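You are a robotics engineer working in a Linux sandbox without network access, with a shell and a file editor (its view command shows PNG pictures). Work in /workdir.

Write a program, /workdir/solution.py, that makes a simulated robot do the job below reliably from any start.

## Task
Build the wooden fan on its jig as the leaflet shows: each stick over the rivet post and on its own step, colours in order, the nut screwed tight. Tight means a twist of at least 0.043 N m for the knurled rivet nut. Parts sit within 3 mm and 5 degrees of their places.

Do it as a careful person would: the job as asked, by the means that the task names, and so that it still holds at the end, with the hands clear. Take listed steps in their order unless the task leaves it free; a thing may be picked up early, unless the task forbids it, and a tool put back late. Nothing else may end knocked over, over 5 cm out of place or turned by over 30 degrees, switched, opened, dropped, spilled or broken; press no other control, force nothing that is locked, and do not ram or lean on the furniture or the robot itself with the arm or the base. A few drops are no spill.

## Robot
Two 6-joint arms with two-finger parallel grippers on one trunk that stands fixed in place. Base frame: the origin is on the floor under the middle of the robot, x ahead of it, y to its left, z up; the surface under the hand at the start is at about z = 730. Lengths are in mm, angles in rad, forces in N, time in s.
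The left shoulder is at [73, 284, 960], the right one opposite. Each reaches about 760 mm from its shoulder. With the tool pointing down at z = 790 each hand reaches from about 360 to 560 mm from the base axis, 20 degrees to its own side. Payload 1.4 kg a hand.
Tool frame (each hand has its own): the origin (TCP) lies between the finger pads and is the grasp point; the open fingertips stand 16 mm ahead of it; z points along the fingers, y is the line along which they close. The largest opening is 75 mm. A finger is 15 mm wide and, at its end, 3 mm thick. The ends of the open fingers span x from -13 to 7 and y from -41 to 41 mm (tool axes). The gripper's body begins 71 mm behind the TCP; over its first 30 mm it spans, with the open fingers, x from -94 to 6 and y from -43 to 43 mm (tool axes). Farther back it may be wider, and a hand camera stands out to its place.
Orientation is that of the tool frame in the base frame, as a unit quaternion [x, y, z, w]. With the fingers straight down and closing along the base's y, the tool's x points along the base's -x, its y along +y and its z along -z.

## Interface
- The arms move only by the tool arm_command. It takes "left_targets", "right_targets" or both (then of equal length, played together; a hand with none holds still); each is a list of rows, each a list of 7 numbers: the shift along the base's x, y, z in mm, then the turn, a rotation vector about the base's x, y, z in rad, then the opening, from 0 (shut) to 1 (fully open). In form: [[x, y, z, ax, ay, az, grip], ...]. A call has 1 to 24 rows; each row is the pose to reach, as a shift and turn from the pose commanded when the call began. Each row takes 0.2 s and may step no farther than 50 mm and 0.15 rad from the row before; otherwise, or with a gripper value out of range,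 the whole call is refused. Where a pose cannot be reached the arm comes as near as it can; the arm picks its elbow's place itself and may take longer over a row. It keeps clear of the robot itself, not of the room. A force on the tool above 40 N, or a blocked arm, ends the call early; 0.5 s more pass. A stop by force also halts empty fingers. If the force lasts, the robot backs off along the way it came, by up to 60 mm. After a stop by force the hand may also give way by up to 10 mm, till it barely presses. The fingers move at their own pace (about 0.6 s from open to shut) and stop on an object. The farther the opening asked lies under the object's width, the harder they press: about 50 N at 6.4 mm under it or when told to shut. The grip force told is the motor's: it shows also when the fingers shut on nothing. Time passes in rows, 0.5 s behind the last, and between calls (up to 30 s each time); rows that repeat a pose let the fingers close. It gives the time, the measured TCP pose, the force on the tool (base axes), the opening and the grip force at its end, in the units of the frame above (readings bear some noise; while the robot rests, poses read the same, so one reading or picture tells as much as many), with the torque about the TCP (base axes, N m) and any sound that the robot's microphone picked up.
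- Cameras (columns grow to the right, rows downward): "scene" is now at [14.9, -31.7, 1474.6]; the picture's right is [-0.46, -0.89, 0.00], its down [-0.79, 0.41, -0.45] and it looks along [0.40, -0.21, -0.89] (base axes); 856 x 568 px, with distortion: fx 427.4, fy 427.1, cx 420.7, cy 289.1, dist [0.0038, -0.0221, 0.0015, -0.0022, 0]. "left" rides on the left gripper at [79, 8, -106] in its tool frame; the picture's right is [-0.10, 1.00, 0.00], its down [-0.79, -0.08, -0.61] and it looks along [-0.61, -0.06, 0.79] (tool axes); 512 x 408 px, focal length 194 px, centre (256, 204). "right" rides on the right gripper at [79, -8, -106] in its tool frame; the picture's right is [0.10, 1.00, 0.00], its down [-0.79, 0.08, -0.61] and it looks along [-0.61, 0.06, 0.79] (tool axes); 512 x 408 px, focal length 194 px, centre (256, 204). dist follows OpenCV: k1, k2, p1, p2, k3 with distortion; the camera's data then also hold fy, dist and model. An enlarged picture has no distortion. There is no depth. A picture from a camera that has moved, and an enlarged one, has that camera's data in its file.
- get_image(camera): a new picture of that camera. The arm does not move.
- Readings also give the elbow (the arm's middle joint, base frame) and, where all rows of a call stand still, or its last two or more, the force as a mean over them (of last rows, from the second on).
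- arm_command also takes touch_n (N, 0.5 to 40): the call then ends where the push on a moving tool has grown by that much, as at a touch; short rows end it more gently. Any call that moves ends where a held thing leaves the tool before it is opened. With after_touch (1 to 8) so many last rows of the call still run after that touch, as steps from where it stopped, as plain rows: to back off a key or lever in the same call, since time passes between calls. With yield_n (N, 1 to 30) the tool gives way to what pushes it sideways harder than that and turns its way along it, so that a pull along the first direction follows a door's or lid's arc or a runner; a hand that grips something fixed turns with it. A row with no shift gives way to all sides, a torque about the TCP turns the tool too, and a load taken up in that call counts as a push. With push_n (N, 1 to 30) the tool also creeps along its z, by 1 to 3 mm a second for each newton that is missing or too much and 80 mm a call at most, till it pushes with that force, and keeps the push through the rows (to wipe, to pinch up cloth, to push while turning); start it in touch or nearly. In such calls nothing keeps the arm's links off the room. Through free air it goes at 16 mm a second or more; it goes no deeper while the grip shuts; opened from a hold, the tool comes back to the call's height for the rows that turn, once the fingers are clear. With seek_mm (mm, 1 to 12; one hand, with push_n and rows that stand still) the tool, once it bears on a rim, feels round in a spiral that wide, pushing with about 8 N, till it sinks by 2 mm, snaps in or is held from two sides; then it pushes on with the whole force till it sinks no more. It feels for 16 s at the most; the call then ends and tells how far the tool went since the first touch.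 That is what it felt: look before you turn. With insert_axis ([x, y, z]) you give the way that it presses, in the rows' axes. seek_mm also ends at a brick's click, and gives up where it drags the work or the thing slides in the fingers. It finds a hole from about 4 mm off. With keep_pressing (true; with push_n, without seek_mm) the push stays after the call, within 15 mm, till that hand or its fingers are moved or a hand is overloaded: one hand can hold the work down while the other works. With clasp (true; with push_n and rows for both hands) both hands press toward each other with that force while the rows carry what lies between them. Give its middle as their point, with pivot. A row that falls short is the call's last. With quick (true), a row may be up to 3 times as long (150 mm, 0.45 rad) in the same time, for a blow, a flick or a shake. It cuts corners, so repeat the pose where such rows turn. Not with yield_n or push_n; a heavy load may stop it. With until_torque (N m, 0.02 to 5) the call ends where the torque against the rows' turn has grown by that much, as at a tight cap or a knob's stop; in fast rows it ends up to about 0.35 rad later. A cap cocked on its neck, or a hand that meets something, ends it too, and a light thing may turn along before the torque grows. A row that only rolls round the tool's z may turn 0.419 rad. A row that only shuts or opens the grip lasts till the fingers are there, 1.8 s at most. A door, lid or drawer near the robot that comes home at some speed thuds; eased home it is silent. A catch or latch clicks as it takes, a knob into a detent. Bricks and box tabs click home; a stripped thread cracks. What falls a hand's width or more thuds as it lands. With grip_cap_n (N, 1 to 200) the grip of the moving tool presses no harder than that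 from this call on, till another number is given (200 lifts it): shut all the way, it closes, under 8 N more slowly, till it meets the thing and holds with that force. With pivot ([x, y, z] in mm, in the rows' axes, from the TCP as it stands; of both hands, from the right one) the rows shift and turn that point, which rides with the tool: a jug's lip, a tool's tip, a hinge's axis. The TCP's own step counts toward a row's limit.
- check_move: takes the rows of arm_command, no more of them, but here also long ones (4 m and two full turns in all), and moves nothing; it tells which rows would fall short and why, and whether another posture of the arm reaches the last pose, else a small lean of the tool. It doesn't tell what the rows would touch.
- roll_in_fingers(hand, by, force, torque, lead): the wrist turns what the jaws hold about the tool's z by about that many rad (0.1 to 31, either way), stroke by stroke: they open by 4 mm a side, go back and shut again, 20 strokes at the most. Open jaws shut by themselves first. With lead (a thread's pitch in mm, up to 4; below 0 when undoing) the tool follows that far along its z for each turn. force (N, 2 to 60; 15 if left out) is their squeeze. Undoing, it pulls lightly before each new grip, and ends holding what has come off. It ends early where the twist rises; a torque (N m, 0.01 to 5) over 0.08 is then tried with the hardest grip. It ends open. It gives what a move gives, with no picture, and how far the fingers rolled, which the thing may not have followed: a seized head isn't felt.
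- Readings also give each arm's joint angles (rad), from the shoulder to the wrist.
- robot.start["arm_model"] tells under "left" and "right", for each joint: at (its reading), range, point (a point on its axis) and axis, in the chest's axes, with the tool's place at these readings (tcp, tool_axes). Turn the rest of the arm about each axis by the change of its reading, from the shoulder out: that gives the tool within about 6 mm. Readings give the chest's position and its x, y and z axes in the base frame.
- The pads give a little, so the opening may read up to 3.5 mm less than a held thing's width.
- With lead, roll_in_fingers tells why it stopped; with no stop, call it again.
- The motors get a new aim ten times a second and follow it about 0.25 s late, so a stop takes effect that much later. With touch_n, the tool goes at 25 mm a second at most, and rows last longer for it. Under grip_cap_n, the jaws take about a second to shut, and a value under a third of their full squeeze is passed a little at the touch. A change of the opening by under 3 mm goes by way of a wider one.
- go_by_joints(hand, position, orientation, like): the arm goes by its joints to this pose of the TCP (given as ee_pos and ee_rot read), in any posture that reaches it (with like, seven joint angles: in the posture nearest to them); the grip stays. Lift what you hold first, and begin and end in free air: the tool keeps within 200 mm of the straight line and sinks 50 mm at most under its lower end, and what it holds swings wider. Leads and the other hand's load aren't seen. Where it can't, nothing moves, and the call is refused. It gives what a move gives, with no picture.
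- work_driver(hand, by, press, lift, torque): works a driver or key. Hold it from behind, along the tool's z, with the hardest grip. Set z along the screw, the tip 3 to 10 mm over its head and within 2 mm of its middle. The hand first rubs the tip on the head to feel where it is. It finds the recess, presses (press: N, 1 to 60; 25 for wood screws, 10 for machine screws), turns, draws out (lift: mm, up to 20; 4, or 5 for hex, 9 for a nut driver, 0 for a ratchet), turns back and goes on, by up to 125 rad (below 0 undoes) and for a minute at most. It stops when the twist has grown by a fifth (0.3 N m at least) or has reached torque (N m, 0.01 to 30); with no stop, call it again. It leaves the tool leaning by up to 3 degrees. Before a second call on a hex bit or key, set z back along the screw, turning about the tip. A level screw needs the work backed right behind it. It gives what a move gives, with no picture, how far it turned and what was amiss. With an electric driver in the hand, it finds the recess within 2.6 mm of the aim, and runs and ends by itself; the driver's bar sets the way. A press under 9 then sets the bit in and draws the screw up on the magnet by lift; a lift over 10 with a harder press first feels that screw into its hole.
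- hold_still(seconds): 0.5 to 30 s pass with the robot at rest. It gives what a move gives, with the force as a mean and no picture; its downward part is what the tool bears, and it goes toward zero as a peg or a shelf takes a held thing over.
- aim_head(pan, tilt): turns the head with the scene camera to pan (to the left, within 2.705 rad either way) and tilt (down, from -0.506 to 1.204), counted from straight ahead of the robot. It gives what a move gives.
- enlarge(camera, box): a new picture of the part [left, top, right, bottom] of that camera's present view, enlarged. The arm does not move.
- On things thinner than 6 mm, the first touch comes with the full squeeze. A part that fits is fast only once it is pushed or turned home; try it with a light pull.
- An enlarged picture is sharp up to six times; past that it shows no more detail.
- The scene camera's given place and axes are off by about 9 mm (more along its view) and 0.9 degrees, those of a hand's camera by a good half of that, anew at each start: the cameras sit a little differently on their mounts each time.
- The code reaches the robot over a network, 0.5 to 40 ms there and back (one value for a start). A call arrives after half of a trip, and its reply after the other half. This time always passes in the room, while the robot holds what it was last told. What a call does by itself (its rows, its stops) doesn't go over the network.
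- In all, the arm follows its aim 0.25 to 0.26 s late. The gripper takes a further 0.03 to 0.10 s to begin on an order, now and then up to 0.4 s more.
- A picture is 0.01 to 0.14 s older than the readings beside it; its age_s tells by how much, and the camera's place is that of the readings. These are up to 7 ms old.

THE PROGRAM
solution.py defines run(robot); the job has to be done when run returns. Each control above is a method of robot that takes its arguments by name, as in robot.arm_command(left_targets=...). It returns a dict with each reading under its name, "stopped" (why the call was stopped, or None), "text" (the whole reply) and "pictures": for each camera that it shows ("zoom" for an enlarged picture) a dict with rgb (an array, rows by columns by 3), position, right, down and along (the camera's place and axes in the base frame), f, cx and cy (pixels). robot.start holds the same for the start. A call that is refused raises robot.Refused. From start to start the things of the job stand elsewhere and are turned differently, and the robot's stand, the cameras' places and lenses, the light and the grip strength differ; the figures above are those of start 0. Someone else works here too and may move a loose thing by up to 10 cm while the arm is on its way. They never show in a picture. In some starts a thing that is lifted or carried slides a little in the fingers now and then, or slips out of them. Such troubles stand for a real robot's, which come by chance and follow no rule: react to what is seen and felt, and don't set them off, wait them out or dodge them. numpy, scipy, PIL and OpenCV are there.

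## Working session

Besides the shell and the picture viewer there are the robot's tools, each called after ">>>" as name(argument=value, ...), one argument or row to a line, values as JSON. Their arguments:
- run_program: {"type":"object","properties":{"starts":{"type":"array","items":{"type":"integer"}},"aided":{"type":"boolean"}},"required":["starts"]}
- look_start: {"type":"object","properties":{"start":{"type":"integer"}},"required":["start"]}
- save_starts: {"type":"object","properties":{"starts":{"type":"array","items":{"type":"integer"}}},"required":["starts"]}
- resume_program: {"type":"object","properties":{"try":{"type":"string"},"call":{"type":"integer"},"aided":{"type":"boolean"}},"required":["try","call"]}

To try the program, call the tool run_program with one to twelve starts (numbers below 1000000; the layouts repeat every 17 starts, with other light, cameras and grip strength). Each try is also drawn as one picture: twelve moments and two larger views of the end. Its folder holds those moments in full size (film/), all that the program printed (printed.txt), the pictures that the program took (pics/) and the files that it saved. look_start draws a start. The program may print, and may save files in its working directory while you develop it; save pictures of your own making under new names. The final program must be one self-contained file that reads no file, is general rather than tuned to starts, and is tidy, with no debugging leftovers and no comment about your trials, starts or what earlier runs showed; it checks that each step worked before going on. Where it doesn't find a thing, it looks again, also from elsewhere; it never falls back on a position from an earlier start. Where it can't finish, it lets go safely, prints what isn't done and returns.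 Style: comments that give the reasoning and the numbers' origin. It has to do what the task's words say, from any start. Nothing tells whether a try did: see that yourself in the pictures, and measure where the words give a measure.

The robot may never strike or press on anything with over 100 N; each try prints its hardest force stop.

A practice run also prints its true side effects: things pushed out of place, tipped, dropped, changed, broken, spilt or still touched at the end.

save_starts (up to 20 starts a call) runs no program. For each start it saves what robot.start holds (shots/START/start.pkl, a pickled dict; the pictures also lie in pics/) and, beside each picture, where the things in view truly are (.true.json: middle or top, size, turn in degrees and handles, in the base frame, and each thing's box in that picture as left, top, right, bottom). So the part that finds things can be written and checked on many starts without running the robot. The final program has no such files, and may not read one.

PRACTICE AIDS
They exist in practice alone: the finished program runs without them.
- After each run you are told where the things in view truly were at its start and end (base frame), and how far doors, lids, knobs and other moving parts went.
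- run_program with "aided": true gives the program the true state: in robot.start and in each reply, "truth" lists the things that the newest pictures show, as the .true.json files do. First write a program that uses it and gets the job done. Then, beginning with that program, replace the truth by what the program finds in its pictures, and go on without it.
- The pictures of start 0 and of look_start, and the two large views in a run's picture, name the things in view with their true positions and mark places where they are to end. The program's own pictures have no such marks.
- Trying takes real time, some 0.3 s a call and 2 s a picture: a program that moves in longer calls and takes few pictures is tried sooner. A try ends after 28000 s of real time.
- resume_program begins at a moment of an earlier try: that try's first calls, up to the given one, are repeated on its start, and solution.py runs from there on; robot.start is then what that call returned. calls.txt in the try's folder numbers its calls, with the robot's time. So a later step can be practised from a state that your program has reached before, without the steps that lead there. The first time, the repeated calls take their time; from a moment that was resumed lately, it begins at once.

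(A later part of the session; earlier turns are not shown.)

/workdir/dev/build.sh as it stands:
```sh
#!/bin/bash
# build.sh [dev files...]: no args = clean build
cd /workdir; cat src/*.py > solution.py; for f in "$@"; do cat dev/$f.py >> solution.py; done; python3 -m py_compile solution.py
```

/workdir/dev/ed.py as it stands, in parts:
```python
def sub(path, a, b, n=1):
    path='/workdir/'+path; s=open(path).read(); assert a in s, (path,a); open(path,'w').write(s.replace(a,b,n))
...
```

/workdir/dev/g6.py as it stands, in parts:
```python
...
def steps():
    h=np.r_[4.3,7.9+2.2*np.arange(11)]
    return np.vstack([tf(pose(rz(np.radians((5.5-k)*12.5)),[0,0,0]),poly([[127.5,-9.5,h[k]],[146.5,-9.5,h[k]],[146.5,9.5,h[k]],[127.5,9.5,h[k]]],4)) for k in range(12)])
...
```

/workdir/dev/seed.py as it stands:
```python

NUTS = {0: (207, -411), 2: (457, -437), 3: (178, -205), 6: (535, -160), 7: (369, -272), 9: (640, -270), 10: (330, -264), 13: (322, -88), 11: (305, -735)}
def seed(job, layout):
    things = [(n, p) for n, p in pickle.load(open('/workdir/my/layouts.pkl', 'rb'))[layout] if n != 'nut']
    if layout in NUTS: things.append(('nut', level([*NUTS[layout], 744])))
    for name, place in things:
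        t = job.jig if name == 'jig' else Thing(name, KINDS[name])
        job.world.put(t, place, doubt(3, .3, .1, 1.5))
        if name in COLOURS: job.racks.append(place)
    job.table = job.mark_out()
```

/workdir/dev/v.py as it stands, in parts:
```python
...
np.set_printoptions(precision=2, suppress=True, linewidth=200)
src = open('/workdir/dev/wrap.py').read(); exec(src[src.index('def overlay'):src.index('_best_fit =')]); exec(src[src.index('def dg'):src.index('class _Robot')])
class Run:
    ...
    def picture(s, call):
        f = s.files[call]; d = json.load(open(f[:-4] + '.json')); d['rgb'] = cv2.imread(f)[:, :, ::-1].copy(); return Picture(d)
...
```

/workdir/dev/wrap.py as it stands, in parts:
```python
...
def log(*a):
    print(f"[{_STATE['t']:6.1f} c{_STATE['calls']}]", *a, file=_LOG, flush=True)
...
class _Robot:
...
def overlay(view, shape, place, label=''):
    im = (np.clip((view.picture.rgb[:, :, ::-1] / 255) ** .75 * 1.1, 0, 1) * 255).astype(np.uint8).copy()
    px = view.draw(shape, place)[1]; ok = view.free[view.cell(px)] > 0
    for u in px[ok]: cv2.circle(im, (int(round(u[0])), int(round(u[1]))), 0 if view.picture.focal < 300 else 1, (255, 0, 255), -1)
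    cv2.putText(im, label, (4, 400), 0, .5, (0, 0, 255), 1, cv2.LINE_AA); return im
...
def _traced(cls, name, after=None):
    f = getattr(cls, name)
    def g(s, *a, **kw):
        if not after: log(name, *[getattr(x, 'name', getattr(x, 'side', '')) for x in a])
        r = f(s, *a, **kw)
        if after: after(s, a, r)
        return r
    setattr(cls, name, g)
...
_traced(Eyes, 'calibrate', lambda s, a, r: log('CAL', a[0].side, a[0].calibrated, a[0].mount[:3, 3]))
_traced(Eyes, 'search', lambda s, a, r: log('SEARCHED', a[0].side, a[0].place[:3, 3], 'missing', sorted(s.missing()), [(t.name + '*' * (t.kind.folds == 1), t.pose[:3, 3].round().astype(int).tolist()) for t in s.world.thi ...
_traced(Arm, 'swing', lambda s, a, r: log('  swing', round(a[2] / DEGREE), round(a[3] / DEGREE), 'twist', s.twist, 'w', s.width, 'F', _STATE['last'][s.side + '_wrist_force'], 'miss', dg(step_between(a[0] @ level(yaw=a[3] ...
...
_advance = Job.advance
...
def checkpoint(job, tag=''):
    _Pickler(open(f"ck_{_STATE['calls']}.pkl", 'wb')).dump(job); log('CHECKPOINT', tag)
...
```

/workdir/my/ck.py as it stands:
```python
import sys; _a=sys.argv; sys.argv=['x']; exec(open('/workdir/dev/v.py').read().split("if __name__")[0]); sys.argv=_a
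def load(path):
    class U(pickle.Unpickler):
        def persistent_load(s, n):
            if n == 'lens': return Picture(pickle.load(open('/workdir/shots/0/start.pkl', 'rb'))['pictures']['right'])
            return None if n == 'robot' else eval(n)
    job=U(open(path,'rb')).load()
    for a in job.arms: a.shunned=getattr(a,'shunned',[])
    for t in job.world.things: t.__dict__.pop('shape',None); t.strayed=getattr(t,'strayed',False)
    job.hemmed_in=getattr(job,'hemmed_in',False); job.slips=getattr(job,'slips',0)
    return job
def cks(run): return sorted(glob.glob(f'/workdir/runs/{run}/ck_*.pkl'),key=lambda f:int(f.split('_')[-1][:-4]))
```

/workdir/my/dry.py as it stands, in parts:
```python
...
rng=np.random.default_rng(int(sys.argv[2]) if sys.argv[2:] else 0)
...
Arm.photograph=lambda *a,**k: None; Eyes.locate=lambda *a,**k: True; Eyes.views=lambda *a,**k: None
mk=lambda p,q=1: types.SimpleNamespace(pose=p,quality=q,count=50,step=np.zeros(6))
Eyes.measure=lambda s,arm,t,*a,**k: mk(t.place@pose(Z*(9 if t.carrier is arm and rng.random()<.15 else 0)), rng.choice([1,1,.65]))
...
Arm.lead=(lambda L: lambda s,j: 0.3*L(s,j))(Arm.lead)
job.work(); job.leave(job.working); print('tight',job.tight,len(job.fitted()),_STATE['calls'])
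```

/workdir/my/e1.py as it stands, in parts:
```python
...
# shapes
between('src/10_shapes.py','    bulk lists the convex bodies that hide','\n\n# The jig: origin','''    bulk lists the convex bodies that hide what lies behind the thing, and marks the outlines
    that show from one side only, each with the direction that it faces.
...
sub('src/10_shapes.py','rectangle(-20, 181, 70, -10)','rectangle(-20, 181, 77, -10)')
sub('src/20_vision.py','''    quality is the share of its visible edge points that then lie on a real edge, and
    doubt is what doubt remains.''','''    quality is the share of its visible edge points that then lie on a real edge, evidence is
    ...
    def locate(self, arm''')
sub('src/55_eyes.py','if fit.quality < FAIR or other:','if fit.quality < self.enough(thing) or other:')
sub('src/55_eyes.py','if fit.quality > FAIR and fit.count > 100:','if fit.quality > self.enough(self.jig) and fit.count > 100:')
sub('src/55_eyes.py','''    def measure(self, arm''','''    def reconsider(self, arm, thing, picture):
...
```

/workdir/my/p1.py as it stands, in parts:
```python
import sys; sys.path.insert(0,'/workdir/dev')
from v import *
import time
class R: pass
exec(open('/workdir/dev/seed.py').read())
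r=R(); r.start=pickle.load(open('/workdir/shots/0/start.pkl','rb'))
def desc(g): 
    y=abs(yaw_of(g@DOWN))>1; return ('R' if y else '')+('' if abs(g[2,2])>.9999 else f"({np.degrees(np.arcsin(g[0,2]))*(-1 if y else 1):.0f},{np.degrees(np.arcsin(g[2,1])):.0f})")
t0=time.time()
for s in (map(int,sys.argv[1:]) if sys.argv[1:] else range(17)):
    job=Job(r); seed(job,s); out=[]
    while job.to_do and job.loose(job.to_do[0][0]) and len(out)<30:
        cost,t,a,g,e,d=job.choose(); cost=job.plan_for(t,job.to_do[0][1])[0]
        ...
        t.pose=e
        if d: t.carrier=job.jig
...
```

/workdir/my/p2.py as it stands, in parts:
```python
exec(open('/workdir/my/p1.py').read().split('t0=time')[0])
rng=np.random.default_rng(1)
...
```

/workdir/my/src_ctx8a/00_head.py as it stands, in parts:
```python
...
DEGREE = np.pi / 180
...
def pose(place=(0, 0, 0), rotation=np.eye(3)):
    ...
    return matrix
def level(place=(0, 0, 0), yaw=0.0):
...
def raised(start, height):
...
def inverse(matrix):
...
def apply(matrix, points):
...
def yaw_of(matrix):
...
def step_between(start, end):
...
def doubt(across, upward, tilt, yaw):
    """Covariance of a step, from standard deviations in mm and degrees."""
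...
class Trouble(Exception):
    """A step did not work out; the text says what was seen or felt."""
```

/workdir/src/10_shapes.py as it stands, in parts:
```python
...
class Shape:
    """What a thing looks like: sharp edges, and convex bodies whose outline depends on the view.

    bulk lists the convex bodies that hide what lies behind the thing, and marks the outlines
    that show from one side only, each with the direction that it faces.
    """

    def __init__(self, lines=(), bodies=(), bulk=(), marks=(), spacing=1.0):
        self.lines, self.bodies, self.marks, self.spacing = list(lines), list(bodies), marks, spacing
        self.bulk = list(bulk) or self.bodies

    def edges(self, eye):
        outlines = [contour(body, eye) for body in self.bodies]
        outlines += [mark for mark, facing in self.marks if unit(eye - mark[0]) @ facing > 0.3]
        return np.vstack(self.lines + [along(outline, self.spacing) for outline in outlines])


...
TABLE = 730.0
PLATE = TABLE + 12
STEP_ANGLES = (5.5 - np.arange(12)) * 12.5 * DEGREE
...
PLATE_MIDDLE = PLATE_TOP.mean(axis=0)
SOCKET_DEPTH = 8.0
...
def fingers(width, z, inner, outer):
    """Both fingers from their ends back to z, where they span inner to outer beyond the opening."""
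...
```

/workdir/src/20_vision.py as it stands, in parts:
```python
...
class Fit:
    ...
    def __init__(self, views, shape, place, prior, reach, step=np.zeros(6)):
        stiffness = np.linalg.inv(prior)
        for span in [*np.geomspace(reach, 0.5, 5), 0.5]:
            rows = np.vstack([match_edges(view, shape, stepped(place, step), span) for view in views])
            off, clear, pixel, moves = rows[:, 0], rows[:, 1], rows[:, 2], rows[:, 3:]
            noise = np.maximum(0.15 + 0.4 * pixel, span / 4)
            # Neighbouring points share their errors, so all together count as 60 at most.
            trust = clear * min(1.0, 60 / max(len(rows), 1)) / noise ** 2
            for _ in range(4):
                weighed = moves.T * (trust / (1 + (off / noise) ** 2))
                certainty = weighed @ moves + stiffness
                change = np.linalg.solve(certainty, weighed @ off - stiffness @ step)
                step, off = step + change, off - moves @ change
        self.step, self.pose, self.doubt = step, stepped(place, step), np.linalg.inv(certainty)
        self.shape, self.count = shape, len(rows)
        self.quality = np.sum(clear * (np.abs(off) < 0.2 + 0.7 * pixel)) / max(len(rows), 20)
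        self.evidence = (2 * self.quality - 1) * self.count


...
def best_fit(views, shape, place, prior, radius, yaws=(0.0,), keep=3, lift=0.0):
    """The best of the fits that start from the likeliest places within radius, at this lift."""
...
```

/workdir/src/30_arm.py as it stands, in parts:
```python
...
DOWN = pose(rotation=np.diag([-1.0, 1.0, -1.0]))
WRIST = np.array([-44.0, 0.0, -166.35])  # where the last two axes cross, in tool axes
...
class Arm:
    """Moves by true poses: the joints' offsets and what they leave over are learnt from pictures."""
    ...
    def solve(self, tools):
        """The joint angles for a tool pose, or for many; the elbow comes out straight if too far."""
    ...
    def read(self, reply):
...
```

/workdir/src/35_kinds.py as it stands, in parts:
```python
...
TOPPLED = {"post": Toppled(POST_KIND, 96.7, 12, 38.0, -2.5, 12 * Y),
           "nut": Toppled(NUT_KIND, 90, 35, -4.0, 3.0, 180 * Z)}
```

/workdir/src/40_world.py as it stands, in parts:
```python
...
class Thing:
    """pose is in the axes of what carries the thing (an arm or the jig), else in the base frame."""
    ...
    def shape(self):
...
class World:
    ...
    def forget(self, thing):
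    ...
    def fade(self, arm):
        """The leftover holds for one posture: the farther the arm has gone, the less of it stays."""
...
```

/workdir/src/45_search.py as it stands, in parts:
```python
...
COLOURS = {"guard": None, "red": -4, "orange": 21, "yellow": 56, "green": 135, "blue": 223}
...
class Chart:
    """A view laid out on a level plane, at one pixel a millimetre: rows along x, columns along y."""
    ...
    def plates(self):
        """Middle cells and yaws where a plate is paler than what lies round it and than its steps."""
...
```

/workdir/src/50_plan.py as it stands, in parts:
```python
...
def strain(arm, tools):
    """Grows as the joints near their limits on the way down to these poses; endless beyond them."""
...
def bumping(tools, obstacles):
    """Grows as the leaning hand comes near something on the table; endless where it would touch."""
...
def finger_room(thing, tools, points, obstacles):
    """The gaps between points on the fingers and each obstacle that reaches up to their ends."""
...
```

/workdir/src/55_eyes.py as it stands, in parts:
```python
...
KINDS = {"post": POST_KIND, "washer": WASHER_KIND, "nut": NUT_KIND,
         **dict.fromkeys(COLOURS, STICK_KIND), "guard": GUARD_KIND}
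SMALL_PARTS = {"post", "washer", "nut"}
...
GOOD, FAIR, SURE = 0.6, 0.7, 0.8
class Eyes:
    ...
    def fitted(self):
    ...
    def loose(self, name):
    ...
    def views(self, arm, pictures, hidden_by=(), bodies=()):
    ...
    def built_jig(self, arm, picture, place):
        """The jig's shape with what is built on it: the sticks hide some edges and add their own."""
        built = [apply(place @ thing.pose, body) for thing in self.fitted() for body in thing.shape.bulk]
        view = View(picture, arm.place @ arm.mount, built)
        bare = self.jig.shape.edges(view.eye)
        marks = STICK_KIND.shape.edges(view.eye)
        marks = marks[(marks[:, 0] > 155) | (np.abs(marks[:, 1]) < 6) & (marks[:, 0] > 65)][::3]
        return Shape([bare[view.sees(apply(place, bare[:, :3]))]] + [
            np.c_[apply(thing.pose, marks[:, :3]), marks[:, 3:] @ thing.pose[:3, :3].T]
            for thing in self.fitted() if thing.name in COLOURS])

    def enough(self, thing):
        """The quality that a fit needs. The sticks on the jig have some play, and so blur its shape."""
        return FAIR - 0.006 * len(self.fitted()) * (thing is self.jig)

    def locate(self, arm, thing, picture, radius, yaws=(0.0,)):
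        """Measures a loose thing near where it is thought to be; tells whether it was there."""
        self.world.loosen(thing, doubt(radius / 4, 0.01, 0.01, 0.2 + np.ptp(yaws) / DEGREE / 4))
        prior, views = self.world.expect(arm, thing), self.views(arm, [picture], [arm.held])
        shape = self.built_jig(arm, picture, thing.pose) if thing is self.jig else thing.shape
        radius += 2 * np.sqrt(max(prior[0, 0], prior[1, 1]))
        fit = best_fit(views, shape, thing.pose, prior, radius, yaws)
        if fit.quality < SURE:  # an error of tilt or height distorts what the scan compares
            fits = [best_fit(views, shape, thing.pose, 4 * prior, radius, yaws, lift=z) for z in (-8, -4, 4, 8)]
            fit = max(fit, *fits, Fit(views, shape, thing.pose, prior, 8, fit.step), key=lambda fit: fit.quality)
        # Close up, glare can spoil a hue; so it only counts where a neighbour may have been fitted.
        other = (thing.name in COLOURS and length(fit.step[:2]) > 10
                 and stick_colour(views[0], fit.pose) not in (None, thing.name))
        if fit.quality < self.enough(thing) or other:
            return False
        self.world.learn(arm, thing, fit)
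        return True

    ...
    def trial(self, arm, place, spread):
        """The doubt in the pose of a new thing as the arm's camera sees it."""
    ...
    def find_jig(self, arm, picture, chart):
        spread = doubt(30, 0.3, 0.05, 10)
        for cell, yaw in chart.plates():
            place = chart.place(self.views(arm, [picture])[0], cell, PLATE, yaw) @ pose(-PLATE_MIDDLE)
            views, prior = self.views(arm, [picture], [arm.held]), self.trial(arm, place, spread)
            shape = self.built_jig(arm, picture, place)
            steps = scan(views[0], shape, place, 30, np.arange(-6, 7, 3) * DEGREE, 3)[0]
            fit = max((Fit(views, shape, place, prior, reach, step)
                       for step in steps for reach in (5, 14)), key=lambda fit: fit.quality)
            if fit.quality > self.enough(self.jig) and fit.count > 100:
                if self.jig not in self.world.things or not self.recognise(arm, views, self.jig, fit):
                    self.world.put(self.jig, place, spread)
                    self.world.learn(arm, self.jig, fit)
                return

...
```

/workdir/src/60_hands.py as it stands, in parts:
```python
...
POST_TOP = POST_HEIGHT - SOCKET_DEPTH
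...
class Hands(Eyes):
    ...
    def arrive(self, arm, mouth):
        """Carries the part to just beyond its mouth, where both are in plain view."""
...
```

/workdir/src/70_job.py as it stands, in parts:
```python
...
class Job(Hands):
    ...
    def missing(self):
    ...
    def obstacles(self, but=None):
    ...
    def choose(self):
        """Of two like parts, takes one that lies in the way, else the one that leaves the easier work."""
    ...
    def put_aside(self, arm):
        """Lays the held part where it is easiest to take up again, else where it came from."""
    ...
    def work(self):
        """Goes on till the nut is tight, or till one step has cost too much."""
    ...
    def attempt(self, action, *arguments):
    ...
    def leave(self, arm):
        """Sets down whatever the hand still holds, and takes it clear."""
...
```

```bash
cd /workdir; cat >> my/ck.py <<'E'
def at_pano(job, r, c):
    """puts the arm where it was for the panorama of call c"""
    side=[l for l in open(r.dir+'/log.txt') if f'c{c}] SEARCHED' in l][0].split('SEARCHED ')[1].split()[0]
    arm=job.arms[side=='right']; d=json.load(open(r.files[c-1][:-4]+'.json'))
    cam=pose(d['position'],Rotation.from_matrix(np.array([d['right'],d['down'],d['along']]).T).as_matrix())
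    class R: start=pickle.load(open('/workdir/shots/0/start.pkl','rb'))
    arm.joints=arm.solve(cam@inverse(Arm(R,side).mount)); arm.width=0; job.world.fade(arm)
    return arm, r.picture(c)
E
cat > my/s13.py <<'E'
exec(open('/workdir/my/ck.py').read()); import time
r=Run(sys.argv[1]); ims=[]
for c in map(int,sys.argv[4:]):
    true=load(f'{r.dir}/ck_{sys.argv[2]}.pkl').jig.pose
    job=load(f'{r.dir}/ck_{sys.argv[3]}.pkl'); arm,pic=at_pano(job,r,c)
    if job.jig in job.world.things: job.world.forget(job.jig)
    chart=Chart(job.views(arm,[pic])[0]); out=[]
    for cell,yaw in chart.plates():
        place=chart.place(job.views(arm,[pic])[0],cell,PLATE,yaw)@pose(-PLATE_MIDDLE); out.append(dg(step_between(true,place))[[0,1,5]].round())
    sh=job.built_jig(arm,pic,true); f=best_fit(job.views(arm,[pic]),sh,true,job.trial(arm,true,doubt(30,.3,.05,10)),15)
    job.find_jig(arm,pic,chart)
    print(c,out,'direct q',round(f.quality,2),f.count,'found',job.jig in job.world.things)
    ims.append(cv2.resize(overlay(job.views(arm,[pic])[0],sh,f.pose),(1024,612)))
cv2.imwrite('/workdir/my/m.png',np.vstack(ims[:2]))
E
python3 my/s13.py 033_start159 942 954 968 996 982 1010 1024 1038 1066 1081 1153
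```

```text
968 [array([ 6.,  2., -1.]), array([ 22., 156., 179.]), array([ 25., -52., 161.])] direct q 0.61 472 found False
996 [array([10., -6., -1.]), array([ 26., 149., 179.]), array([-115.,  192., -163.])] direct q 0.6 492 found True
982 [array([-119.,  197., -169.]), array([-168.,  169.,  179.]), array([ 39., 128.,  89.])] direct q 0.64 266 found False
1010 [array([  1., -11.,  -1.]), array([ 18., 144., 179.]), array([ 49., -69., 161.])] direct q 0.5 397 found False
1024 [array([-379.,   46.,  -85.]), array([-41., -53., 149.]), array([-249.,  325.,  -85.])] direct q 0.67 315 found False
1038 [array([  6., -11.,  -1.]), array([ 22., 144., 179.]), array([-46., -43., 179.])] direct q 0.58 327 found False
1066 [array([-6., -8., -1.]), array([ 10., 147., 179.]), array([183., -28.,  -1.])] direct q 0.56 421 found False
1081 [array([  66., -114.,   -1.]), array([ 70., -71., 161.]), array([196., 175., 167.])] direct q 0.56 466 found False
1153 [array([-182., -118.,   59.]), array([ -4., -54., 155.]), array([-115.,  -84.,   -7.])] direct q 0.68 491 found False
```

View /workdir/my/m.png

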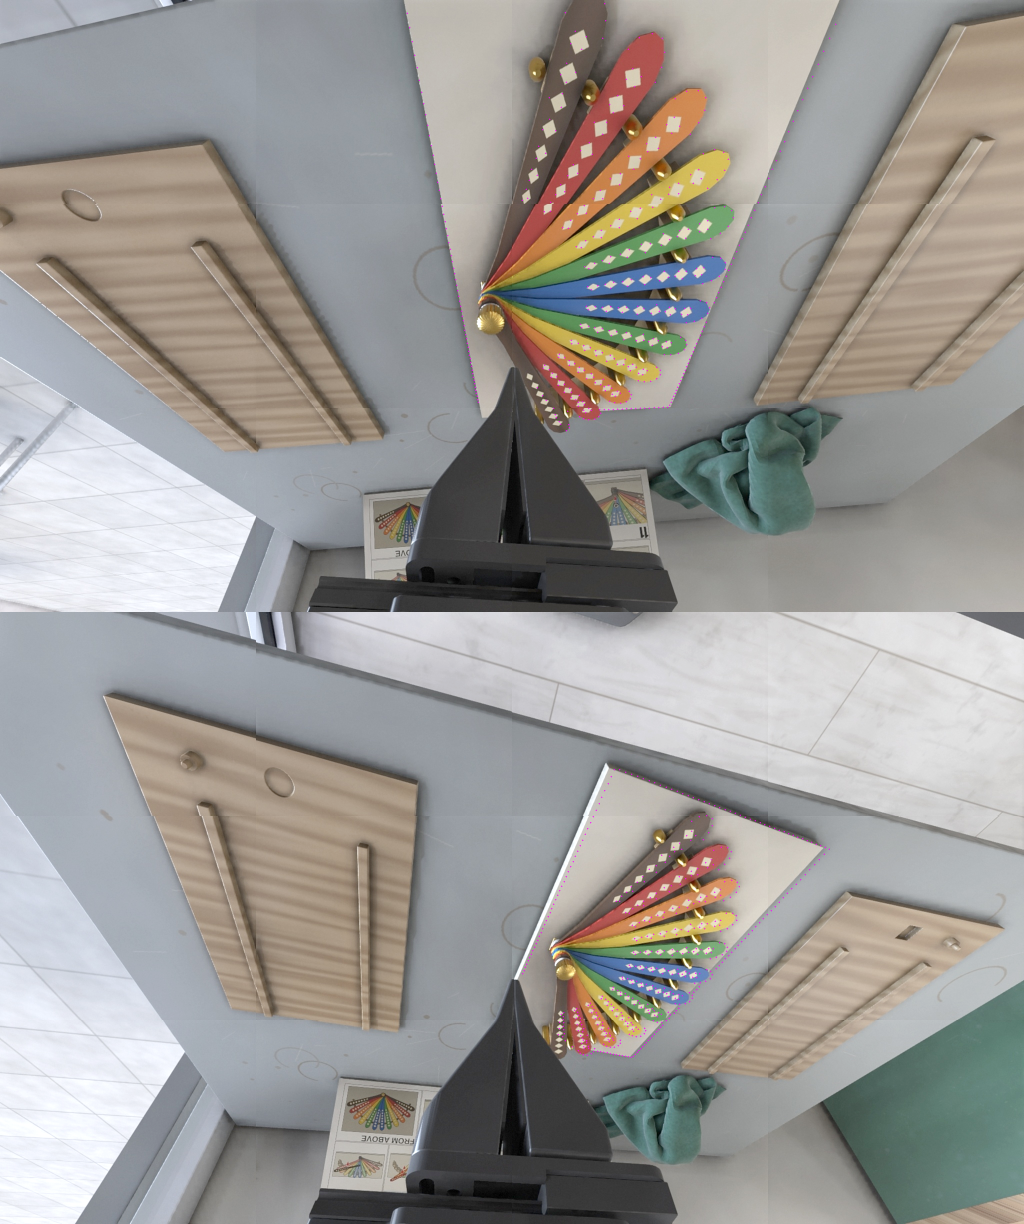

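```bash
cd /workdir; for s in 159 160 162 166; do echo $s; grep -E "OFFSET (guard|red|orange|yellow|green|blue)" runs/033_start$s/log.txt | cut -d']' -f2 | awk '{printf "%s %s| ", $2, $NF}'; echo;  grep -E "fit[0-9]+ jig" runs/033_start$s/log.txt | sed 's/.*q=\([0-9.]*\).*/\1/' | tr '\n' ' '; echo; done; grep -E "OFFSET" runs/033_start159/log.txt | head -16
```

```text
159
guard 0.18| red 0.16| orange 0.41| yellow -0.03| green 0.2| blue -0.07| blue 0.04| green -0.03| yellow 0.05| orange 0.09| red -0.01| guard 0.18| 
0.81 0.93 0.91 0.91 0.90 0.91 0.89 0.92 0.87 0.90 0.93 0.91 0.90 0.89 0.92 0.90 0.91 0.93 0.89 0.91 0.91 0.91 0.83 0.92 0.91 0.91 0.90 0.91 0.93 0.94 0.94 0.91 0.95 0.97 0.96 0.99 0.97 0.94 0.95 0.96 0.95 0.93 0.92 0.89 0.90 0.85 0.92 0.88 0.92 0.87 0.89 0.88 0.93 0.94 0.92 0.94 0.91 0.94 0.93 0.94 0.93 0.92 0.93 0.94 0.94 0.97 0.91 0.91 0.90 0.92 0.89 0.86 0.90 0.89 0.88 0.90 0.91 0.92 0.94 0.94 0.94 0.94 0.95 0.91 0.91 0.91 0.91 0.90 0.92 0.91 0.91 0.89 0.90 0.91 0.90 0.93 0.90 0.90 0.89 0.92 0.97 0.93 0.94 0.94 0.93 0.91 0.91 0.91 0.91 0.90 0.88 0.88 0.91 0.90 0.89 0.90 0.76 0.44 0.73 0.69 0.63 0.75 0.45 0.72 0.65 0.65 0.88 0.87 0.89 0.92 0.92 0.93 0.80 0.85 0.91 0.91 0.93 0.90 0.93 0.92 0.94 0.93 0.92 0.91 0.94 0.94 0.94 0.94 0.95 0.93 0.92 0.91 0.72 0.44 0.66 0.71 0.60 0.77 0.44 0.68 0.64 0.63 0.69 0.45 0.66 0.69 0.59 
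160
guard 0.13| red 0.03| orange 0.54| yellow 0.07| green 0.29| blue -0.24| blue -0.38| green -0.16| yellow -0.11| orange -0.05| red -0.31| guard -0.51| 
0.93 0.96 0.96 0.95 0.96 0.96 0.96 0.95 0.96 0.96 0.95 0.95 0.92 0.90 0.94 0.93 0.89 0.93 0.92 0.93 0.92 0.92 0.93 0.90 0.89 0.92 0.91 0.90 0.93 0.92 0.94 0.94 0.95 0.95 0.94 0.97 0.96 0.96 0.96 0.95 0.95 0.94 0.95 0.94 0.95 0.95 0.94 0.95 0.95 0.97 0.97 0.97 0.96 0.96 0.96 0.96 0.95 0.96 0.95 0.94 0.91 0.90 0.90 0.87 0.90 0.90 0.92 0.87 0.93 0.91 0.91 0.93 0.93 0.83 0.91 0.91 0.93 0.95 0.92 0.90 0.93 0.94 0.90 0.91 0.87 0.90 0.94 0.95 0.98 0.97 0.98 0.97 0.97 0.94 0.97 0.97 0.97 0.98 0.98 0.98 0.97 0.97 0.98 0.97 0.98 0.96 0.96 0.99 0.98 0.98 0.98 0.98 0.99 0.96 0.94 0.97 0.96 0.95 0.96 0.98 0.97 0.96 0.98 0.98 0.96 0.96 0.97 0.98 0.97 0.97 0.96 0.97 0.96 0.97 
162
guard 0.23| red -0.04| orange 0.63| yellow 0.23| green 0.49| blue 0.05| blue 0.18| green 0.33| yellow -0.14| orange 0.29| red -0.43| guard -0.35| 
0.88 0.89 0.91 0.89 0.92 0.92 0.91 0.92 0.93 0.92 0.95 0.94 0.90 0.89 0.90 0.89 0.84 0.91 0.90 0.91 0.90 0.86 0.88 0.88 0.87 0.87 0.86 0.87 0.91 0.93 0.91 0.91 0.92 0.89 0.90 0.91 0.90 0.90 0.89 0.91 0.89 0.91 0.93 0.93 0.93 0.93 0.91 0.94 0.94 0.95 0.95 0.94 0.96 0.92 0.91 0.92 0.89 0.89 0.89 0.90 0.92 0.90 0.91 0.90 0.93 0.92 0.93 0.92 0.93 0.93 0.94 0.94 0.90 0.93 0.94 0.93 0.93 0.94 0.95 0.95 0.94 0.93 0.94 0.95 0.96 0.96 0.97 0.97 0.98 0.97 0.97 0.97 0.97 0.97 0.98 0.97 0.97 0.97 0.95 0.94 0.95 0.95 0.94 0.94 0.95 0.95 0.94 0.95 0.95 0.95 0.94 0.95 
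166
guard 0.15| red 0.32| orange -0.1| yellow 0.14| green 0.04| blue 0.11| blue -0.13| green 0.03| yellow 0.24| orange -0.04| red -0.1| guard -0.51| 
0.94 0.92 0.93 0.90 0.92 0.93 0.94 0.91 0.94 0.88 0.90 0.89 0.90 0.91 0.88 0.87 0.92 0.89 0.88 0.88 0.91 0.89 0.90 0.89 0.92 0.89 0.94 0.93 0.94 0.97 0.98 0.99 0.98 0.98 0.98 0.95 0.95 0.94 0.96 0.96 0.95 0.95 0.96 0.94 0.94 0.95 0.94 0.93 0.95 0.93 0.91 0.92 0.90 0.96 0.95 0.97 0.96 0.97 0.98 0.97 0.98 0.96 0.96 0.94 0.93 0.93 0.93 0.92 0.95 0.98 0.98 0.98 0.97 0.98 0.97 0.97 0.97 0.97 0.98 0.99 0.93 0.95 0.97 0.98 0.98 0.97 0.98 0.99 0.98 0.97 0.97 0.98 0.96 0.98 0.98 0.98 0.95 0.96 
[ 118.5 c127] OFFSET post [ 0.53  0.1   0.   -0.    0.01 -0.  ] -8.0
[ 154.5 c151] OFFSET washer [ 0.77 -0.34 -0.13 -0.01 -0.04 -0.14] 3.8
[ 204.5 c176] OFFSET guard [-0.41 -0.4   0.3  -0.   -0.01  0.18] 7.5
[ 262.6 c204] OFFSET red [ 0.72 -0.16  0.21  0.03  0.03  0.16] 9.7
[ 316.7 c230] OFFSET orange [ 0.85  0.25  1.31 -0.15 -0.11  0.41] 11.899999999999999
[ 393.4 c272] OFFSET yellow [-0.35  0.1   1.14 -0.27 -0.12 -0.03] 14.100000000000001
[ 468.7 c310] OFFSET green [-0.06 -0.21  0.52  0.11  0.02  0.2 ] 16.3
[ 512.9 c335] OFFSET blue [ 0.2  -0.63 -0.    0.24  0.03 -0.07] 18.5
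[ 562.9 c364] OFFSET blue [ 0.09 -0.09  0.93 -0.04  0.02  0.04] 20.7
[ 637.1 c407] OFFSET green [-0.24 -0.17  0.45  0.12 -0.05 -0.03] 22.900000000000002
[ 683.3 c435] OFFSET yellow [-0.85  0.05  1.11  0.08 -0.01  0.05] 25.1
[ 724.1 c461] OFFSET orange [-0.31  0.2   0.18  0.16 -0.15  0.09] 27.3
[ 760.5 c485] OFFSET red [-0.68 -0.37  0.29  0.14 -0.35 -0.01] 29.5
[ 858.9 c561] OFFSET guard [ 0.19 -0.25 -0.03  0.03 -0.22  0.18] 33.1
[ 888.6 c583] OFFSET washer [ 0.37 -0.38 -0.91  0.1   0.02  0.03] 36.9
[ 922.6 c608] OFFSET nut [ 0.19 -0.19  1.1   0.09 -0.03 -0.04] 54.1
```

```bash
cd /workdir; cat > my/e3.py <<'E'
import sys; sys.path.insert(0,'/workdir/dev')
from ed import *
sub('10_shapes','''    that show from one side only, each with the direction that it faces.
    """

    def __init__(self, lines=(), bodies=(), bulk=(), marks=(), spacing=1.0):
        self.lines, self.bodies, self.marks, self.spacing = list(lines), list(bodies), marks, spacing
        self.bulk = list(bulk) or self.bodies
''','''    that show from one side only, each with the direction that it faces. play is how far a real
    edge may lie off the drawn one.
    """

    def __init__(self, lines=(), bodies=(), bulk=(), marks=(), spacing=1.0, play=0.2):
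        self.lines, self.bodies, self.marks, self.spacing = list(lines), list(bodies), marks, spacing
        self.bulk, self.play = list(bulk) or self.bodies, play
''')
sub('20_vision','np.abs(off) < 0.2 + 0.7 * pixel','np.abs(off) < shape.play + 0.7 * pixel')
sub('20_vision','[*np.geomspace(reach, 0.5, 5), 0.5]','[*np.geomspace(reach, shape.play + 0.3, 5), shape.play + 0.3]')
sub('55_eyes','''            for thing in self.fitted() if thing.name in COLOURS])

    def enough(self, thing):
        """The quality that a fit needs. The sticks on the jig have some play, and so blur its shape."""
        return FAIR - 0.006 * len(self.fitted()) * (thing is self.jig)
''','''            for thing in self.fitted() if thing.name in COLOURS], play=0.2 + 0.03 * len(self.fitted()))
''')
sub('55_eyes','fit.quality < self.enough(thing) or other','fit.quality < FAIR or other')
sub('55_eyes','fit.quality > self.enough(self.jig) and','fit.quality > FAIR and')
E
cat dev/ed.py; python3 my/e3.py; sed -i 's/    job.find_jig(arm,pic,chart)/    Q=[]; _F=Fit.__init__\n    def _i(s,*a,**k): _F(s,*a,**k); Q.append((round(float(s.quality),2), s.count, int(length(step_between(true,s.pose)[:2]))))\n    Fit.__init__=_i; job.find_jig(arm,pic,chart); Fit.__init__=_F; print(sorted(set(Q))[::-1][:7])/' my/s13.py; python3 my/s13.py 033_start159 942 954 968 996 982 1010 1024 1038 1066 1081 1153
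```

```text
def sub(path, a, b, n=1):
    path='/workdir/'+path; s=open(path).read(); assert a in s, (path,a); open(path,'w').write(s.replace(a,b,n))
def between(path, a, b, new):
    path='/workdir/'+path; s=open(path).read(); i=s.index(a); j=s.index(b,i) if b else len(s); open(path,'w').write(s[:i]+new+s[j:])
[(0.6, 474, 2), (0.59, 474, 3), (0.38, 480, 3), (0.38, 479, 156), (0.36, 482, 156), (0.35, 480, 156), (0.34, 482, 156)]
968 [array([ 6.,  2., -1.]), array([ 22., 156., 179.]), array([ 25., -52., 161.])] direct q 0.61 472 found False
[(0.61, 494, 7), (0.61, 494, 6), (0.6, 494, 7), (0.59, 493, 8), (0.29, 491, 14)]
996 [array([10., -6., -1.]), array([ 26., 149., 179.]), array([-115.,  192., -163.])] direct q 0.6 492 found True
[(0.36, 392, 136), (0.33, 392, 136), (0.3, 408, 131), (0.27, 448, 250), (0.26, 447, 250), (0.23, 462, 220), (0.23, 402, 136)]
982 [array([-119.,  197., -169.]), array([-168.,  169.,  179.]), array([ 39., 128.,  89.])] direct q 0.64 266 found False
[(0.6, 395, 5), (0.58, 396, 5), (0.56, 396, 5), (0.4, 423, 151), (0.39, 423, 151), (0.38, 394, 12), (0.35, 414, 149)]
1010 [array([  1., -11.,  -1.]), array([ 18., 144., 179.]), array([ 49., -69., 161.])] direct q 0.5 397 found False
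[(0.19, 499, 367), (0.18, 499, 367), (0.18, 499, 363), (0.17, 440, 72), (0.17, 361, 384), (0.17, 360, 385), (0.17, 357, 401)]
1024 [array([-379.,   46.,  -85.]), array([-41., -53., 149.]), array([-249.,  325.,  -85.])] direct q 0.67 315 found False
[(0.53, 336, 4), (0.52, 335, 4), (0.41, 427, 151), (0.4, 424, 151), (0.4, 321, 15), (0.39, 324, 15), (0.36, 413, 145)]
1038 [array([  6., -11.,  -1.]), array([ 22., 144., 179.]), array([-46., -43., 179.])] direct q 0.58 327 found False
[(0.57, 421, 2), (0.56, 421, 2), (0.4, 435, 152), (0.39, 420, 16), (0.36, 427, 154), (0.35, 444, 143), (0.35, 442, 142)]
1066 [array([-6., -8., -1.]), array([ 10., 147., 179.]), array([183., -28.,  -1.])] direct q 0.56 421 found False
[(0.31, 396, 150), (0.29, 400, 148), (0.28, 438, 139), (0.28, 430, 140), (0.27, 436, 138), (0.26, 555, 114), (0.26, 486, 275)]
1081 [array([  66., -114.,   -1.]), array([ 70., -71., 161.]), array([196., 175., 167.])] direct q 0.56 466 found False
[(0.24, 514, 33), (0.22, 525, 56), (0.22, 514, 35), (0.22, 476, 110), (0.21, 526, 60), (0.21, 516, 66), (0.21, 516, 64)]
1153 [array([-182., -118.,   59.]), array([ -4., -54., 155.]), array([-115.,  -84.,   -7.])] direct q 0.68 491 found FalseTraceback (most recent call last):
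  File "/workdir/my/e3.py", line 3, in <module>
    sub('10_shapes','''    that show from one side only, each with the direction that it faces.
    ~~~^^^^^^^^^^^^^^^^^^^^^^^^^^^^^^^^^^^^^^^^^^^^^^^^^^^^^^^^^^^^^^^^^^^^^^^^^^^^^^^^^^^^^^^^
        """
        ^^^
    ...<10 lines>...
            self.bulk, self.play = list(bulk) or self.bodies, play
            ^^^^^^^^^^^^^^^^^^^^^^^^^^^^^^^^^^^^^^^^^^^^^^^^^^^^^^
    ''')
    ^^^^
  File "/workdir/dev/ed.py", line 2, in sub
    path='/workdir/'+path; s=open(path).read(); assert a in s, (path,a); open(path,'w').write(s.replace(a,b,n))
                             ~~~~^^^^^^
FileNotFoundError: [Errno 2] No such file or directory: '/workdir/10_shapes'
```

```bash
cd /workdir; sed -i -E "s/sub\('([0-9]+_[a-z]+)'/sub('src\/\1.py'/" my/e3.py; python3 my/e3.py; python3 my/s13.py 033_start159 942 954 968 996 982 1010 1024 1038 1066 1081 1153
```

```text
[(0.89, 473, 3), (0.88, 474, 3), (0.5, 479, 3), (0.47, 479, 10), (0.46, 477, 10)]
968 [array([ 6.,  2., -1.]), array([ 22., 156., 179.]), array([ 25., -52., 161.])] direct q 0.89 472 found True
[(0.89, 494, 6), (0.86, 494, 7), (0.85, 494, 7), (0.83, 493, 8), (0.46, 491, 14)]
996 [array([10., -6., -1.]), array([ 26., 149., 179.]), array([-115.,  192., -163.])] direct q 0.82 492 found True
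[(0.45, 392, 136), (0.44, 392, 136), (0.39, 408, 131), (0.38, 401, 136), (0.37, 401, 136), (0.34, 448, 250), (0.33, 447, 250)]
982 [array([-119.,  197., -169.]), array([-168.,  169.,  179.]), array([ 39., 128.,  89.])] direct q 0.81 266 found False
[(0.85, 396, 5), (0.84, 396, 5), (0.83, 396, 5), (0.81, 396, 5), (0.57, 392, 11), (0.53, 393, 12)]
1010 [array([  1., -11.,  -1.]), array([ 18., 144., 179.]), array([ 49., -69., 161.])] direct q 0.83 397 found True
[(0.25, 440, 73), (0.24, 439, 72), (0.24, 361, 384), (0.23, 499, 363), (0.23, 360, 385), (0.22, 499, 367), (0.22, 357, 401)]
1024 [array([-379.,   46.,  -85.]), array([-41., -53., 149.]), array([-249.,  325.,  -85.])] direct q 0.87 315 found False
[(0.8, 335, 4), (0.58, 321, 15), (0.57, 324, 15), (0.49, 347, 9), (0.43, 354, 10)]
1038 [array([  6., -11.,  -1.]), array([ 22., 144., 179.]), array([-46., -43., 179.])] direct q 0.77 329 found True
[(0.83, 421, 2), (0.57, 421, 15), (0.57, 418, 16), (0.44, 460, 24), (0.4, 460, 23)]
1066 [array([-6., -8., -1.]), array([ 10., 147., 179.]), array([183., -28.,  -1.])] direct q 0.83 423 found True
[(0.41, 396, 150), (0.4, 555, 116), (0.39, 557, 117), (0.39, 555, 115), (0.39, 439, 139), (0.39, 436, 138), (0.38, 557, 119)]
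1081 [array([  66., -114.,   -1.]), array([ 70., -71., 161.]), array([196., 175., 167.])] direct q 0.82 466 found False
[(0.36, 514, 33), (0.35, 525, 57), (0.34, 514, 35), (0.34, 477, 112), (0.34, 476, 110), (0.33, 534, 145), (0.33, 526, 60)]
1153 [array([-182., -118.,   59.]), array([ -4., -54., 155.]), array([-115.,  -84.,   -7.])] direct q 0.86 491 found False
```

```bash
cd /workdir; python3 - <<'E'
s=open('dev/seed.py').read()
s=s.replace("9: (640, -270), 10: (330, -264), 13: (322, -88), 11: (305, -735)}","9: (650, -270), 10: (330, -264), 13: (322, -88), 11: (305, -735), 1: (183, -468), 4: (485, -306), 5: (355, -124), 8: (206, -335), 14: (252, -302), 15: (290, -452), 16: (267, -502)}")
s=s.replace("level([*NUTS[layout], 744])","level([*NUTS[layout], 740 + 9.5 * (layout == 7)])")
open('dev/seed.py','w').write(s)
E
cat > my/p3.py <<'E'
exec(open('/workdir/my/p1.py').read().split('t0=time')[0])
for lay in map(int,sys.argv[1:]):
    job=Job(r); seed(job,lay)
    for nm,goals in job.steps[:-1]:
        x=job.loose(nm)[0]; job.world.forget(x); job.world.put(x,goals[0],np.eye(6)); x.carrier=job.jig
    cost,t,a,g,e,d=job.choose(); obs=job.obstacles(t); tool=t.pose@g
    near=finger_room(t,tool,np.vstack(fingers(t.opening,0,0,6)),obs)
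    put=job.jig.pose@e@g if d else e@g
    print(lay,NUTS[lay],a.side,f'cost {cost:.1f} direct {d} yaw {yaw_of(tool@DOWN)/DEGREE:.0f} pitch {np.degrees(np.arccos(-tool[2,2])):.0f} strain {strain(a,tool):.1f} bump {bumping(tool[None],obs)[0]:.1f} crowd {np.sum(np.clip(12-near,0,None)**2)/12:.1f} put {strain(a,put):.1f} putyaw {yaw_of(put@DOWN)/DEGREE:.0f} fan {yaw_of(job.jig.pose)/DEGREE:.0f} room {a.room:.0f} wrist',apply(tool,WRIST).round())
E
python3 my/p3.py 0 1 2 3 4 5 6 7 8 9 10 11 13 14 15 16
```

```text
0 (207, -411) right cost 8.1 direct True yaw -60 pitch 8 strain 4.1 bump 0.0 crowd 0.0 put 0.3 putyaw -0 fan 0 room 334 wrist [ 242. -471.  908.]
1 (183, -468) right cost 8.9 direct False yaw 15 pitch 16 strain 1.5 bump 0.0 crowd 0.0 put 0.3 putyaw 15 fan 0 room 212 wrist [ 272. -444.  897.]
2 (457, -437) right cost 17.7 direct True yaw 90 pitch 0 strain 11.1 bump 0.0 crowd 5.6 put 0.9 putyaw -30 fan 0 room 146 wrist [ 457. -393.  915.]
3 (178, -205) right cost 17.1 direct False yaw 0 pitch 32 strain 2.7 bump 0.0 crowd 0.0 put 0.9 putyaw 0 fan -89 room 9 wrist [ 311. -205.  867.]
4 (485, -306) right cost 0.8 direct True yaw 75 pitch 0 strain 0.4 bump 0.0 crowd 0.0 put 0.4 putyaw -4 fan -4 room 238 wrist [ 496. -263.  915.]
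5 (355, -124) right cost 3.3 direct True yaw 15 pitch 0 strain 0.2 bump 0.0 crowd 0.0 put 2.5 putyaw -68 fan -8 room 107 wrist [ 398. -113.  915.]
6 (535, -160) right cost 2.3 direct True yaw 120 pitch 0 strain 1.2 bump 0.0 crowd 0.0 put 1.0 putyaw 115 fan 85 room 112 wrist [ 513. -122.  915.]
7 (369, -272) right cost 1.3 direct True yaw 0 pitch 0 strain 0.2 bump 0.0 crowd 0.0 put 0.9 putyaw -30 fan 0 room 182 wrist [ 413. -272.  924.]
8 (206, -335) right cost 16.8 direct False yaw 0 pitch 16 strain 4.2 bump 0.0 crowd 5.7 put 0.3 putyaw 0 fan 0 room 226 wrist [ 299. -335.  897.]
9 (650, -270) right cost 27.5 direct False yaw 0 pitch 32 strain 0.9 bump 0.0 crowd 12.7 put 0.3 putyaw 0 fan 0 room 143 wrist [ 594. -270.  914.]
10 (330, -264) right cost 0.7 direct True yaw 0 pitch 0 strain 0.2 bump 0.0 crowd 0.0 put 0.5 putyaw 0 fan 0 room 264 wrist [ 374. -264.  915.]
11 (305, -735) right cost 9.0 direct False yaw 45 pitch 16 strain 2.1 bump 0.0 crowd 0.0 put 0.3 putyaw 45 fan -6 room 444 wrist [ 370. -670.  897.]
13 (322, -88) right cost 0.7 direct True yaw 30 pitch 0 strain 0.2 bump 0.0 crowd 0.0 put 0.5 putyaw -1 fan -1 room 265 wrist [360. -66. 915.]
14 (252, -302) right cost 1.0 direct True yaw -60 pitch 0 strain 0.6 bump 0.0 crowd 0.0 put 0.4 putyaw 0 fan 0 room 251 wrist [ 274. -340.  915.]
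15 (290, -452) right cost 0.5 direct True yaw -45 pitch 0 strain 0.2 bump 0.0 crowd 0.0 put 0.3 putyaw -0 fan 0 room 412 wrist [ 321. -483.  915.]
16 (267, -502) right cost 8.8 direct True yaw 45 pitch 8 strain 4.4 bump 0.0 crowd 0.2 put 0.4 putyaw -3 fan 12 room 211 wrist [ 316. -453.  908.]
```

```bash
cd /workdir; python3 - <<'E'
import json,glob
f=sorted(glob.glob('shots/0/**/*.true.json',recursive=True))[0]
d=json.load(open(f)); print(type(d), (d.keys() if isinstance(d,dict) else len(d)))
t=d if isinstance(d,list) else list(d.values())[0]
for x in (t if isinstance(t,list) else [d])[:30]: print(json.dumps(x)[:260])
E
grep -n "truth" dev/*.py | head
```

```text
<class 'dict'> dict_keys(['time_s', 'things'])
{"time_s": 0.0, "things": [{"name": "fan jig", "centre": [395.0, -225.0, 755.0], "size": [330.0, 210.0, 51.0], "yaw": -90.0, "tilt": 0, "foot_top_z": [730.0, 781.0], "box": [75, 136, 262, 230]}, {"name": "rivet post", "centre": [223.0, -229.0, 756.0], "size": 
dev/n1.py:2:    log('   ', [(t['name'][-4:], t['centre'], t['yaw'], t.get('tilt'), t.get('foot_top_z')) for t in r.get('truth', []) if 'nut' in str(t.get('name')) or 'post' in str(t.get('name'))])
dev/n1.py:4:    tr(robot, 'before', robot.start); log([t for t in robot.start['truth'] if 'nut' in t['name']], list(robot.start['pictures']))
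dev/n2.py:7:        sw(s, *a); log('     truth', [(t['name'][-4:], t['centre'], t['yaw'], t.get('tilt')) for t in _STATE['last'].get('truth', []) if 'nut' in t['name'] or 'post' in t['name']])
dev/n2.py:11:        sk(s, *a); log('     truth', [(t['name'][-4:], t['centre'], t['yaw'], t.get('tilt')) for t in _STATE['last'].get('truth', []) if 'nut' in t['name'] or 'post' in t['name']])
dev/x0.py:3:    """truth from the saved starts, for experiments"""
dev/x1.py:3:    """truth from the saved starts, for experiments"""
```

```bash
cd /workdir; cat > dev/y1.py <<'E'

# ---- experiment: pick, forced drop on the way, search, pick again
_START = int(os.getcwd().split('start')[-1].split('/')[0]) if 'start' in os.getcwd() else -1
_rng = np.random.default_rng(_START + 1); _X = dict(cut=None, drops=0, done=False, name=None, truth=[]); _CAP = 400
class _Next(BaseException): pass
_play = Arm.play
def _cutplay(s, path, **o):
    if _X['cut'] is None or not s.held: return _play(s, path, **o)
    n = max(1, int(_X['cut'] * len(path))); _X['cut'] = None; _play(s, path[:n]); s.opening = s.held.kind.width + 14
    _play(s, list(path[n:n + 2]) + [path[min(n + 1, len(path) - 1)]] * 3); log('FORCED DROP at', s.place[:3, 3]); raise Trouble('dev drop')
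Arm.play = _cutplay
def _deliver(s, arm, goal):
    mouth = raised(goal, POST_TOP - arm.held.kind.bottom - goal[2, 3]) if arm.held.name != 'post' else raised(goal, SOCKET_DEPTH)
    if _X['drops'] > 0: _X['drops'] -= 1; _X['cut'] = _rng.uniform(0.05, 0.6 if arm.held.name == 'nut' else 0.8)
    s.arrive(arm, mouth); _X['done'] = True; log('RECOVERED', arm.held.name); s.put_aside(arm); raise _Next
Job.deliver = _deliver
_taken = Eyes.taken
def _tk(s, place, name):
    x, y, _ = apply(inverse(s.jig.pose), place[:3, 3])
    return _taken(s, place, name) or name == 'nut' and abs(np.hypot(x, y) - 137) < 22 and abs(np.arctan2(y, x)) < STEP_ANGLES[0] + 0.25
Eyes.taken = _tk
_rg = _Robot.__getattr__
def _ga(s, n):
    f = _rg(s, n)
    def g(**k):
        r = f(**k)
        if n == 'get_image' and r.get('truth'):
            t = r['truth']; t = t.get('things', t) if isinstance(t, dict) else t
            log('  truth', [(x['name'][:9], x['centre'], x['yaw'], x.get('tilt')) for x in t if _X['name'] and _X['name'] in x['name']])
        return r
    return g
_Robot.__getattr__ = _ga
_traced(Hands, 'drag'); _traced(Eyes, 'reconsider')
def _adv2(s, n):
    if _STATE['calls'] > _CAP: raise KeyboardInterrupt
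    if _STATE['calls'] > _X.get('until', 9999): raise _Next
    checkpoint(s, f'fitted {len(s.fitted())} setbacks {n}'); _advance(s, n)
Job.advance = _adv2
def main(robot):
    job = Job(robot)
    for arm in job.arms: job.attempt(arm.regain); job.attempt(arm.travel, arm.rest, 940)
    while job.table is None: job.attempt(job.advance, 0)
    rest = list(_rng.permutation(list(COLOURS) + ['washer']))
    order = (['nut'] if _START % 17 in (0, 1, 2, 8, 11, 14, 16) else ['post']) + rest
    res = []
    try:
        for name in order:
            k = [i for i, (n, _) in enumerate(job.steps) if n == name]; k = k[0] if _rng.random() < .5 else k[-1]
            job.steps.insert(0, job.steps.pop(k)); job.vain_rounds = 0; job.hemmed_in = False; c0 = _STATE['calls']
            _X.update(drops=1, done=False, name=name, until=c0 + (170 if name in TOPPLED else 110)); log('TEST', name); res.append(f'{name} ...')
            try: job.work()
            except _Next: pass
            res[-1] = f"{name} {'ok' if _X['done'] else 'FAIL'} {_STATE['calls'] - c0}"; log('RESULT', res[-1])
            if not _X['done']:
                job.attempt(job.withdraw)
                if job.working.held: job.attempt(job.put_aside, job.working)
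                job.steps = [st for st in job.steps if st[0] != name]
                for t in job.loose(name) if name in COLOURS else []: pass
    finally: print(res)
E
python3 - <<'E'
s=open('/workdir/dev/wrap.py').read()
s=s.replace("[(t.name + '*' * (t.kind.folds == 1), t.pose[:3, 3].round().astype(int).tolist()) for t in s.world.things if t.name in SMALL_PARTS and not t.carrier]","[(t.name + '*' * (t.kind.folds == 1), t.pose[:3, 3].round().astype(int).tolist(), round(yaw_of(t.pose) / DEGREE)) for t in s.world.things if (t.name in SMALL_PARTS or t.strayed) and not t.carrier]")
open('/workdir/dev/wrap.py','w').write(s)
s=open('/workdir/my/dry.py').read()
open('/workdir/my/dry.py','w').write(s.replace("mk=lambda p,q=1: types.SimpleNamespace(","mk=lambda p,q=1: types.SimpleNamespace(evidence=q,"))
E
dev/build.sh wrap; for l in 0 7; do timeout 250 python3 my/dry.py $l 2>&1 | tail -4; done
```

```text
Setback: the nut is not seen on the post.
Setback: the nut is not seen on the post.
Setback: the nut is not seen on the post.
tight False 16 691
Setback: the nut is not seen on the post.
Setback: the nut is not seen on the post.
Setback: the nut is not seen on the post.
tight False 16 893
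```

```bash
cd /workdir; dev/build.sh wrap y1; python3 - <<'E'
s=open('/workdir/my/dry.py').read()
s=s.replace("job.work(); job.leave(job.working); print('tight',job.tight,len(job.fitted()),_STATE['calls'])","""
_J=Job; Job=lambda r: job; _START=lay; _CAP=2000
Hands.holds=lambda s,a,k: a.opening==0 and rng.random()<.8
def _lr(s,n):
    for nm in s.missing():
        k=TOPPLED.get(nm,KINDS[nm]) if not s.working.__dict__.get('x'+nm) else KINDS[nm]; s.working.__dict__['x'+nm]=1
        s.world.put(Thing(nm,k,True),level([300+rng.uniform(0,100),-150,TABLE-k.bottom],-1.57),np.eye(6))
_J.look_round=_lr
main(job.arms[0].robot)""")
open('/workdir/my/dry2.py','w').write(s)
E
for l in 0 7; do timeout 280 python3 my/dry2.py $l 2>&1 | tail -7; grep -c drag /tmp/log.txt; done
```

```text
Setback: dev drop.
Setback: the blue is not seen in the fingers.
Setback: the blue is not seen in the fingers.
Setback: dev drop.
Setback: dev drop.
Setback: the red is not seen in the fingers.
['nut ok 27', 'orange ok 18', 'green ok 44', 'yellow ok 21', 'washer ok 29', 'blue ok 38', 'guard ok 21', 'red ok 21']
0
Setback: the washer is not seen in the fingers.
Setback: dev drop.
Setback: the blue is not seen in the fingers.
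Setback: the guard is not where it was.
Setback: dev drop.
Setback: dev drop.
['post ok 62', 'orange ok 30', 'green ok 63', 'yellow ok 19', 'washer ok 45', 'blue ok 31', 'guard ok 31', 'red ok 20']
2
```

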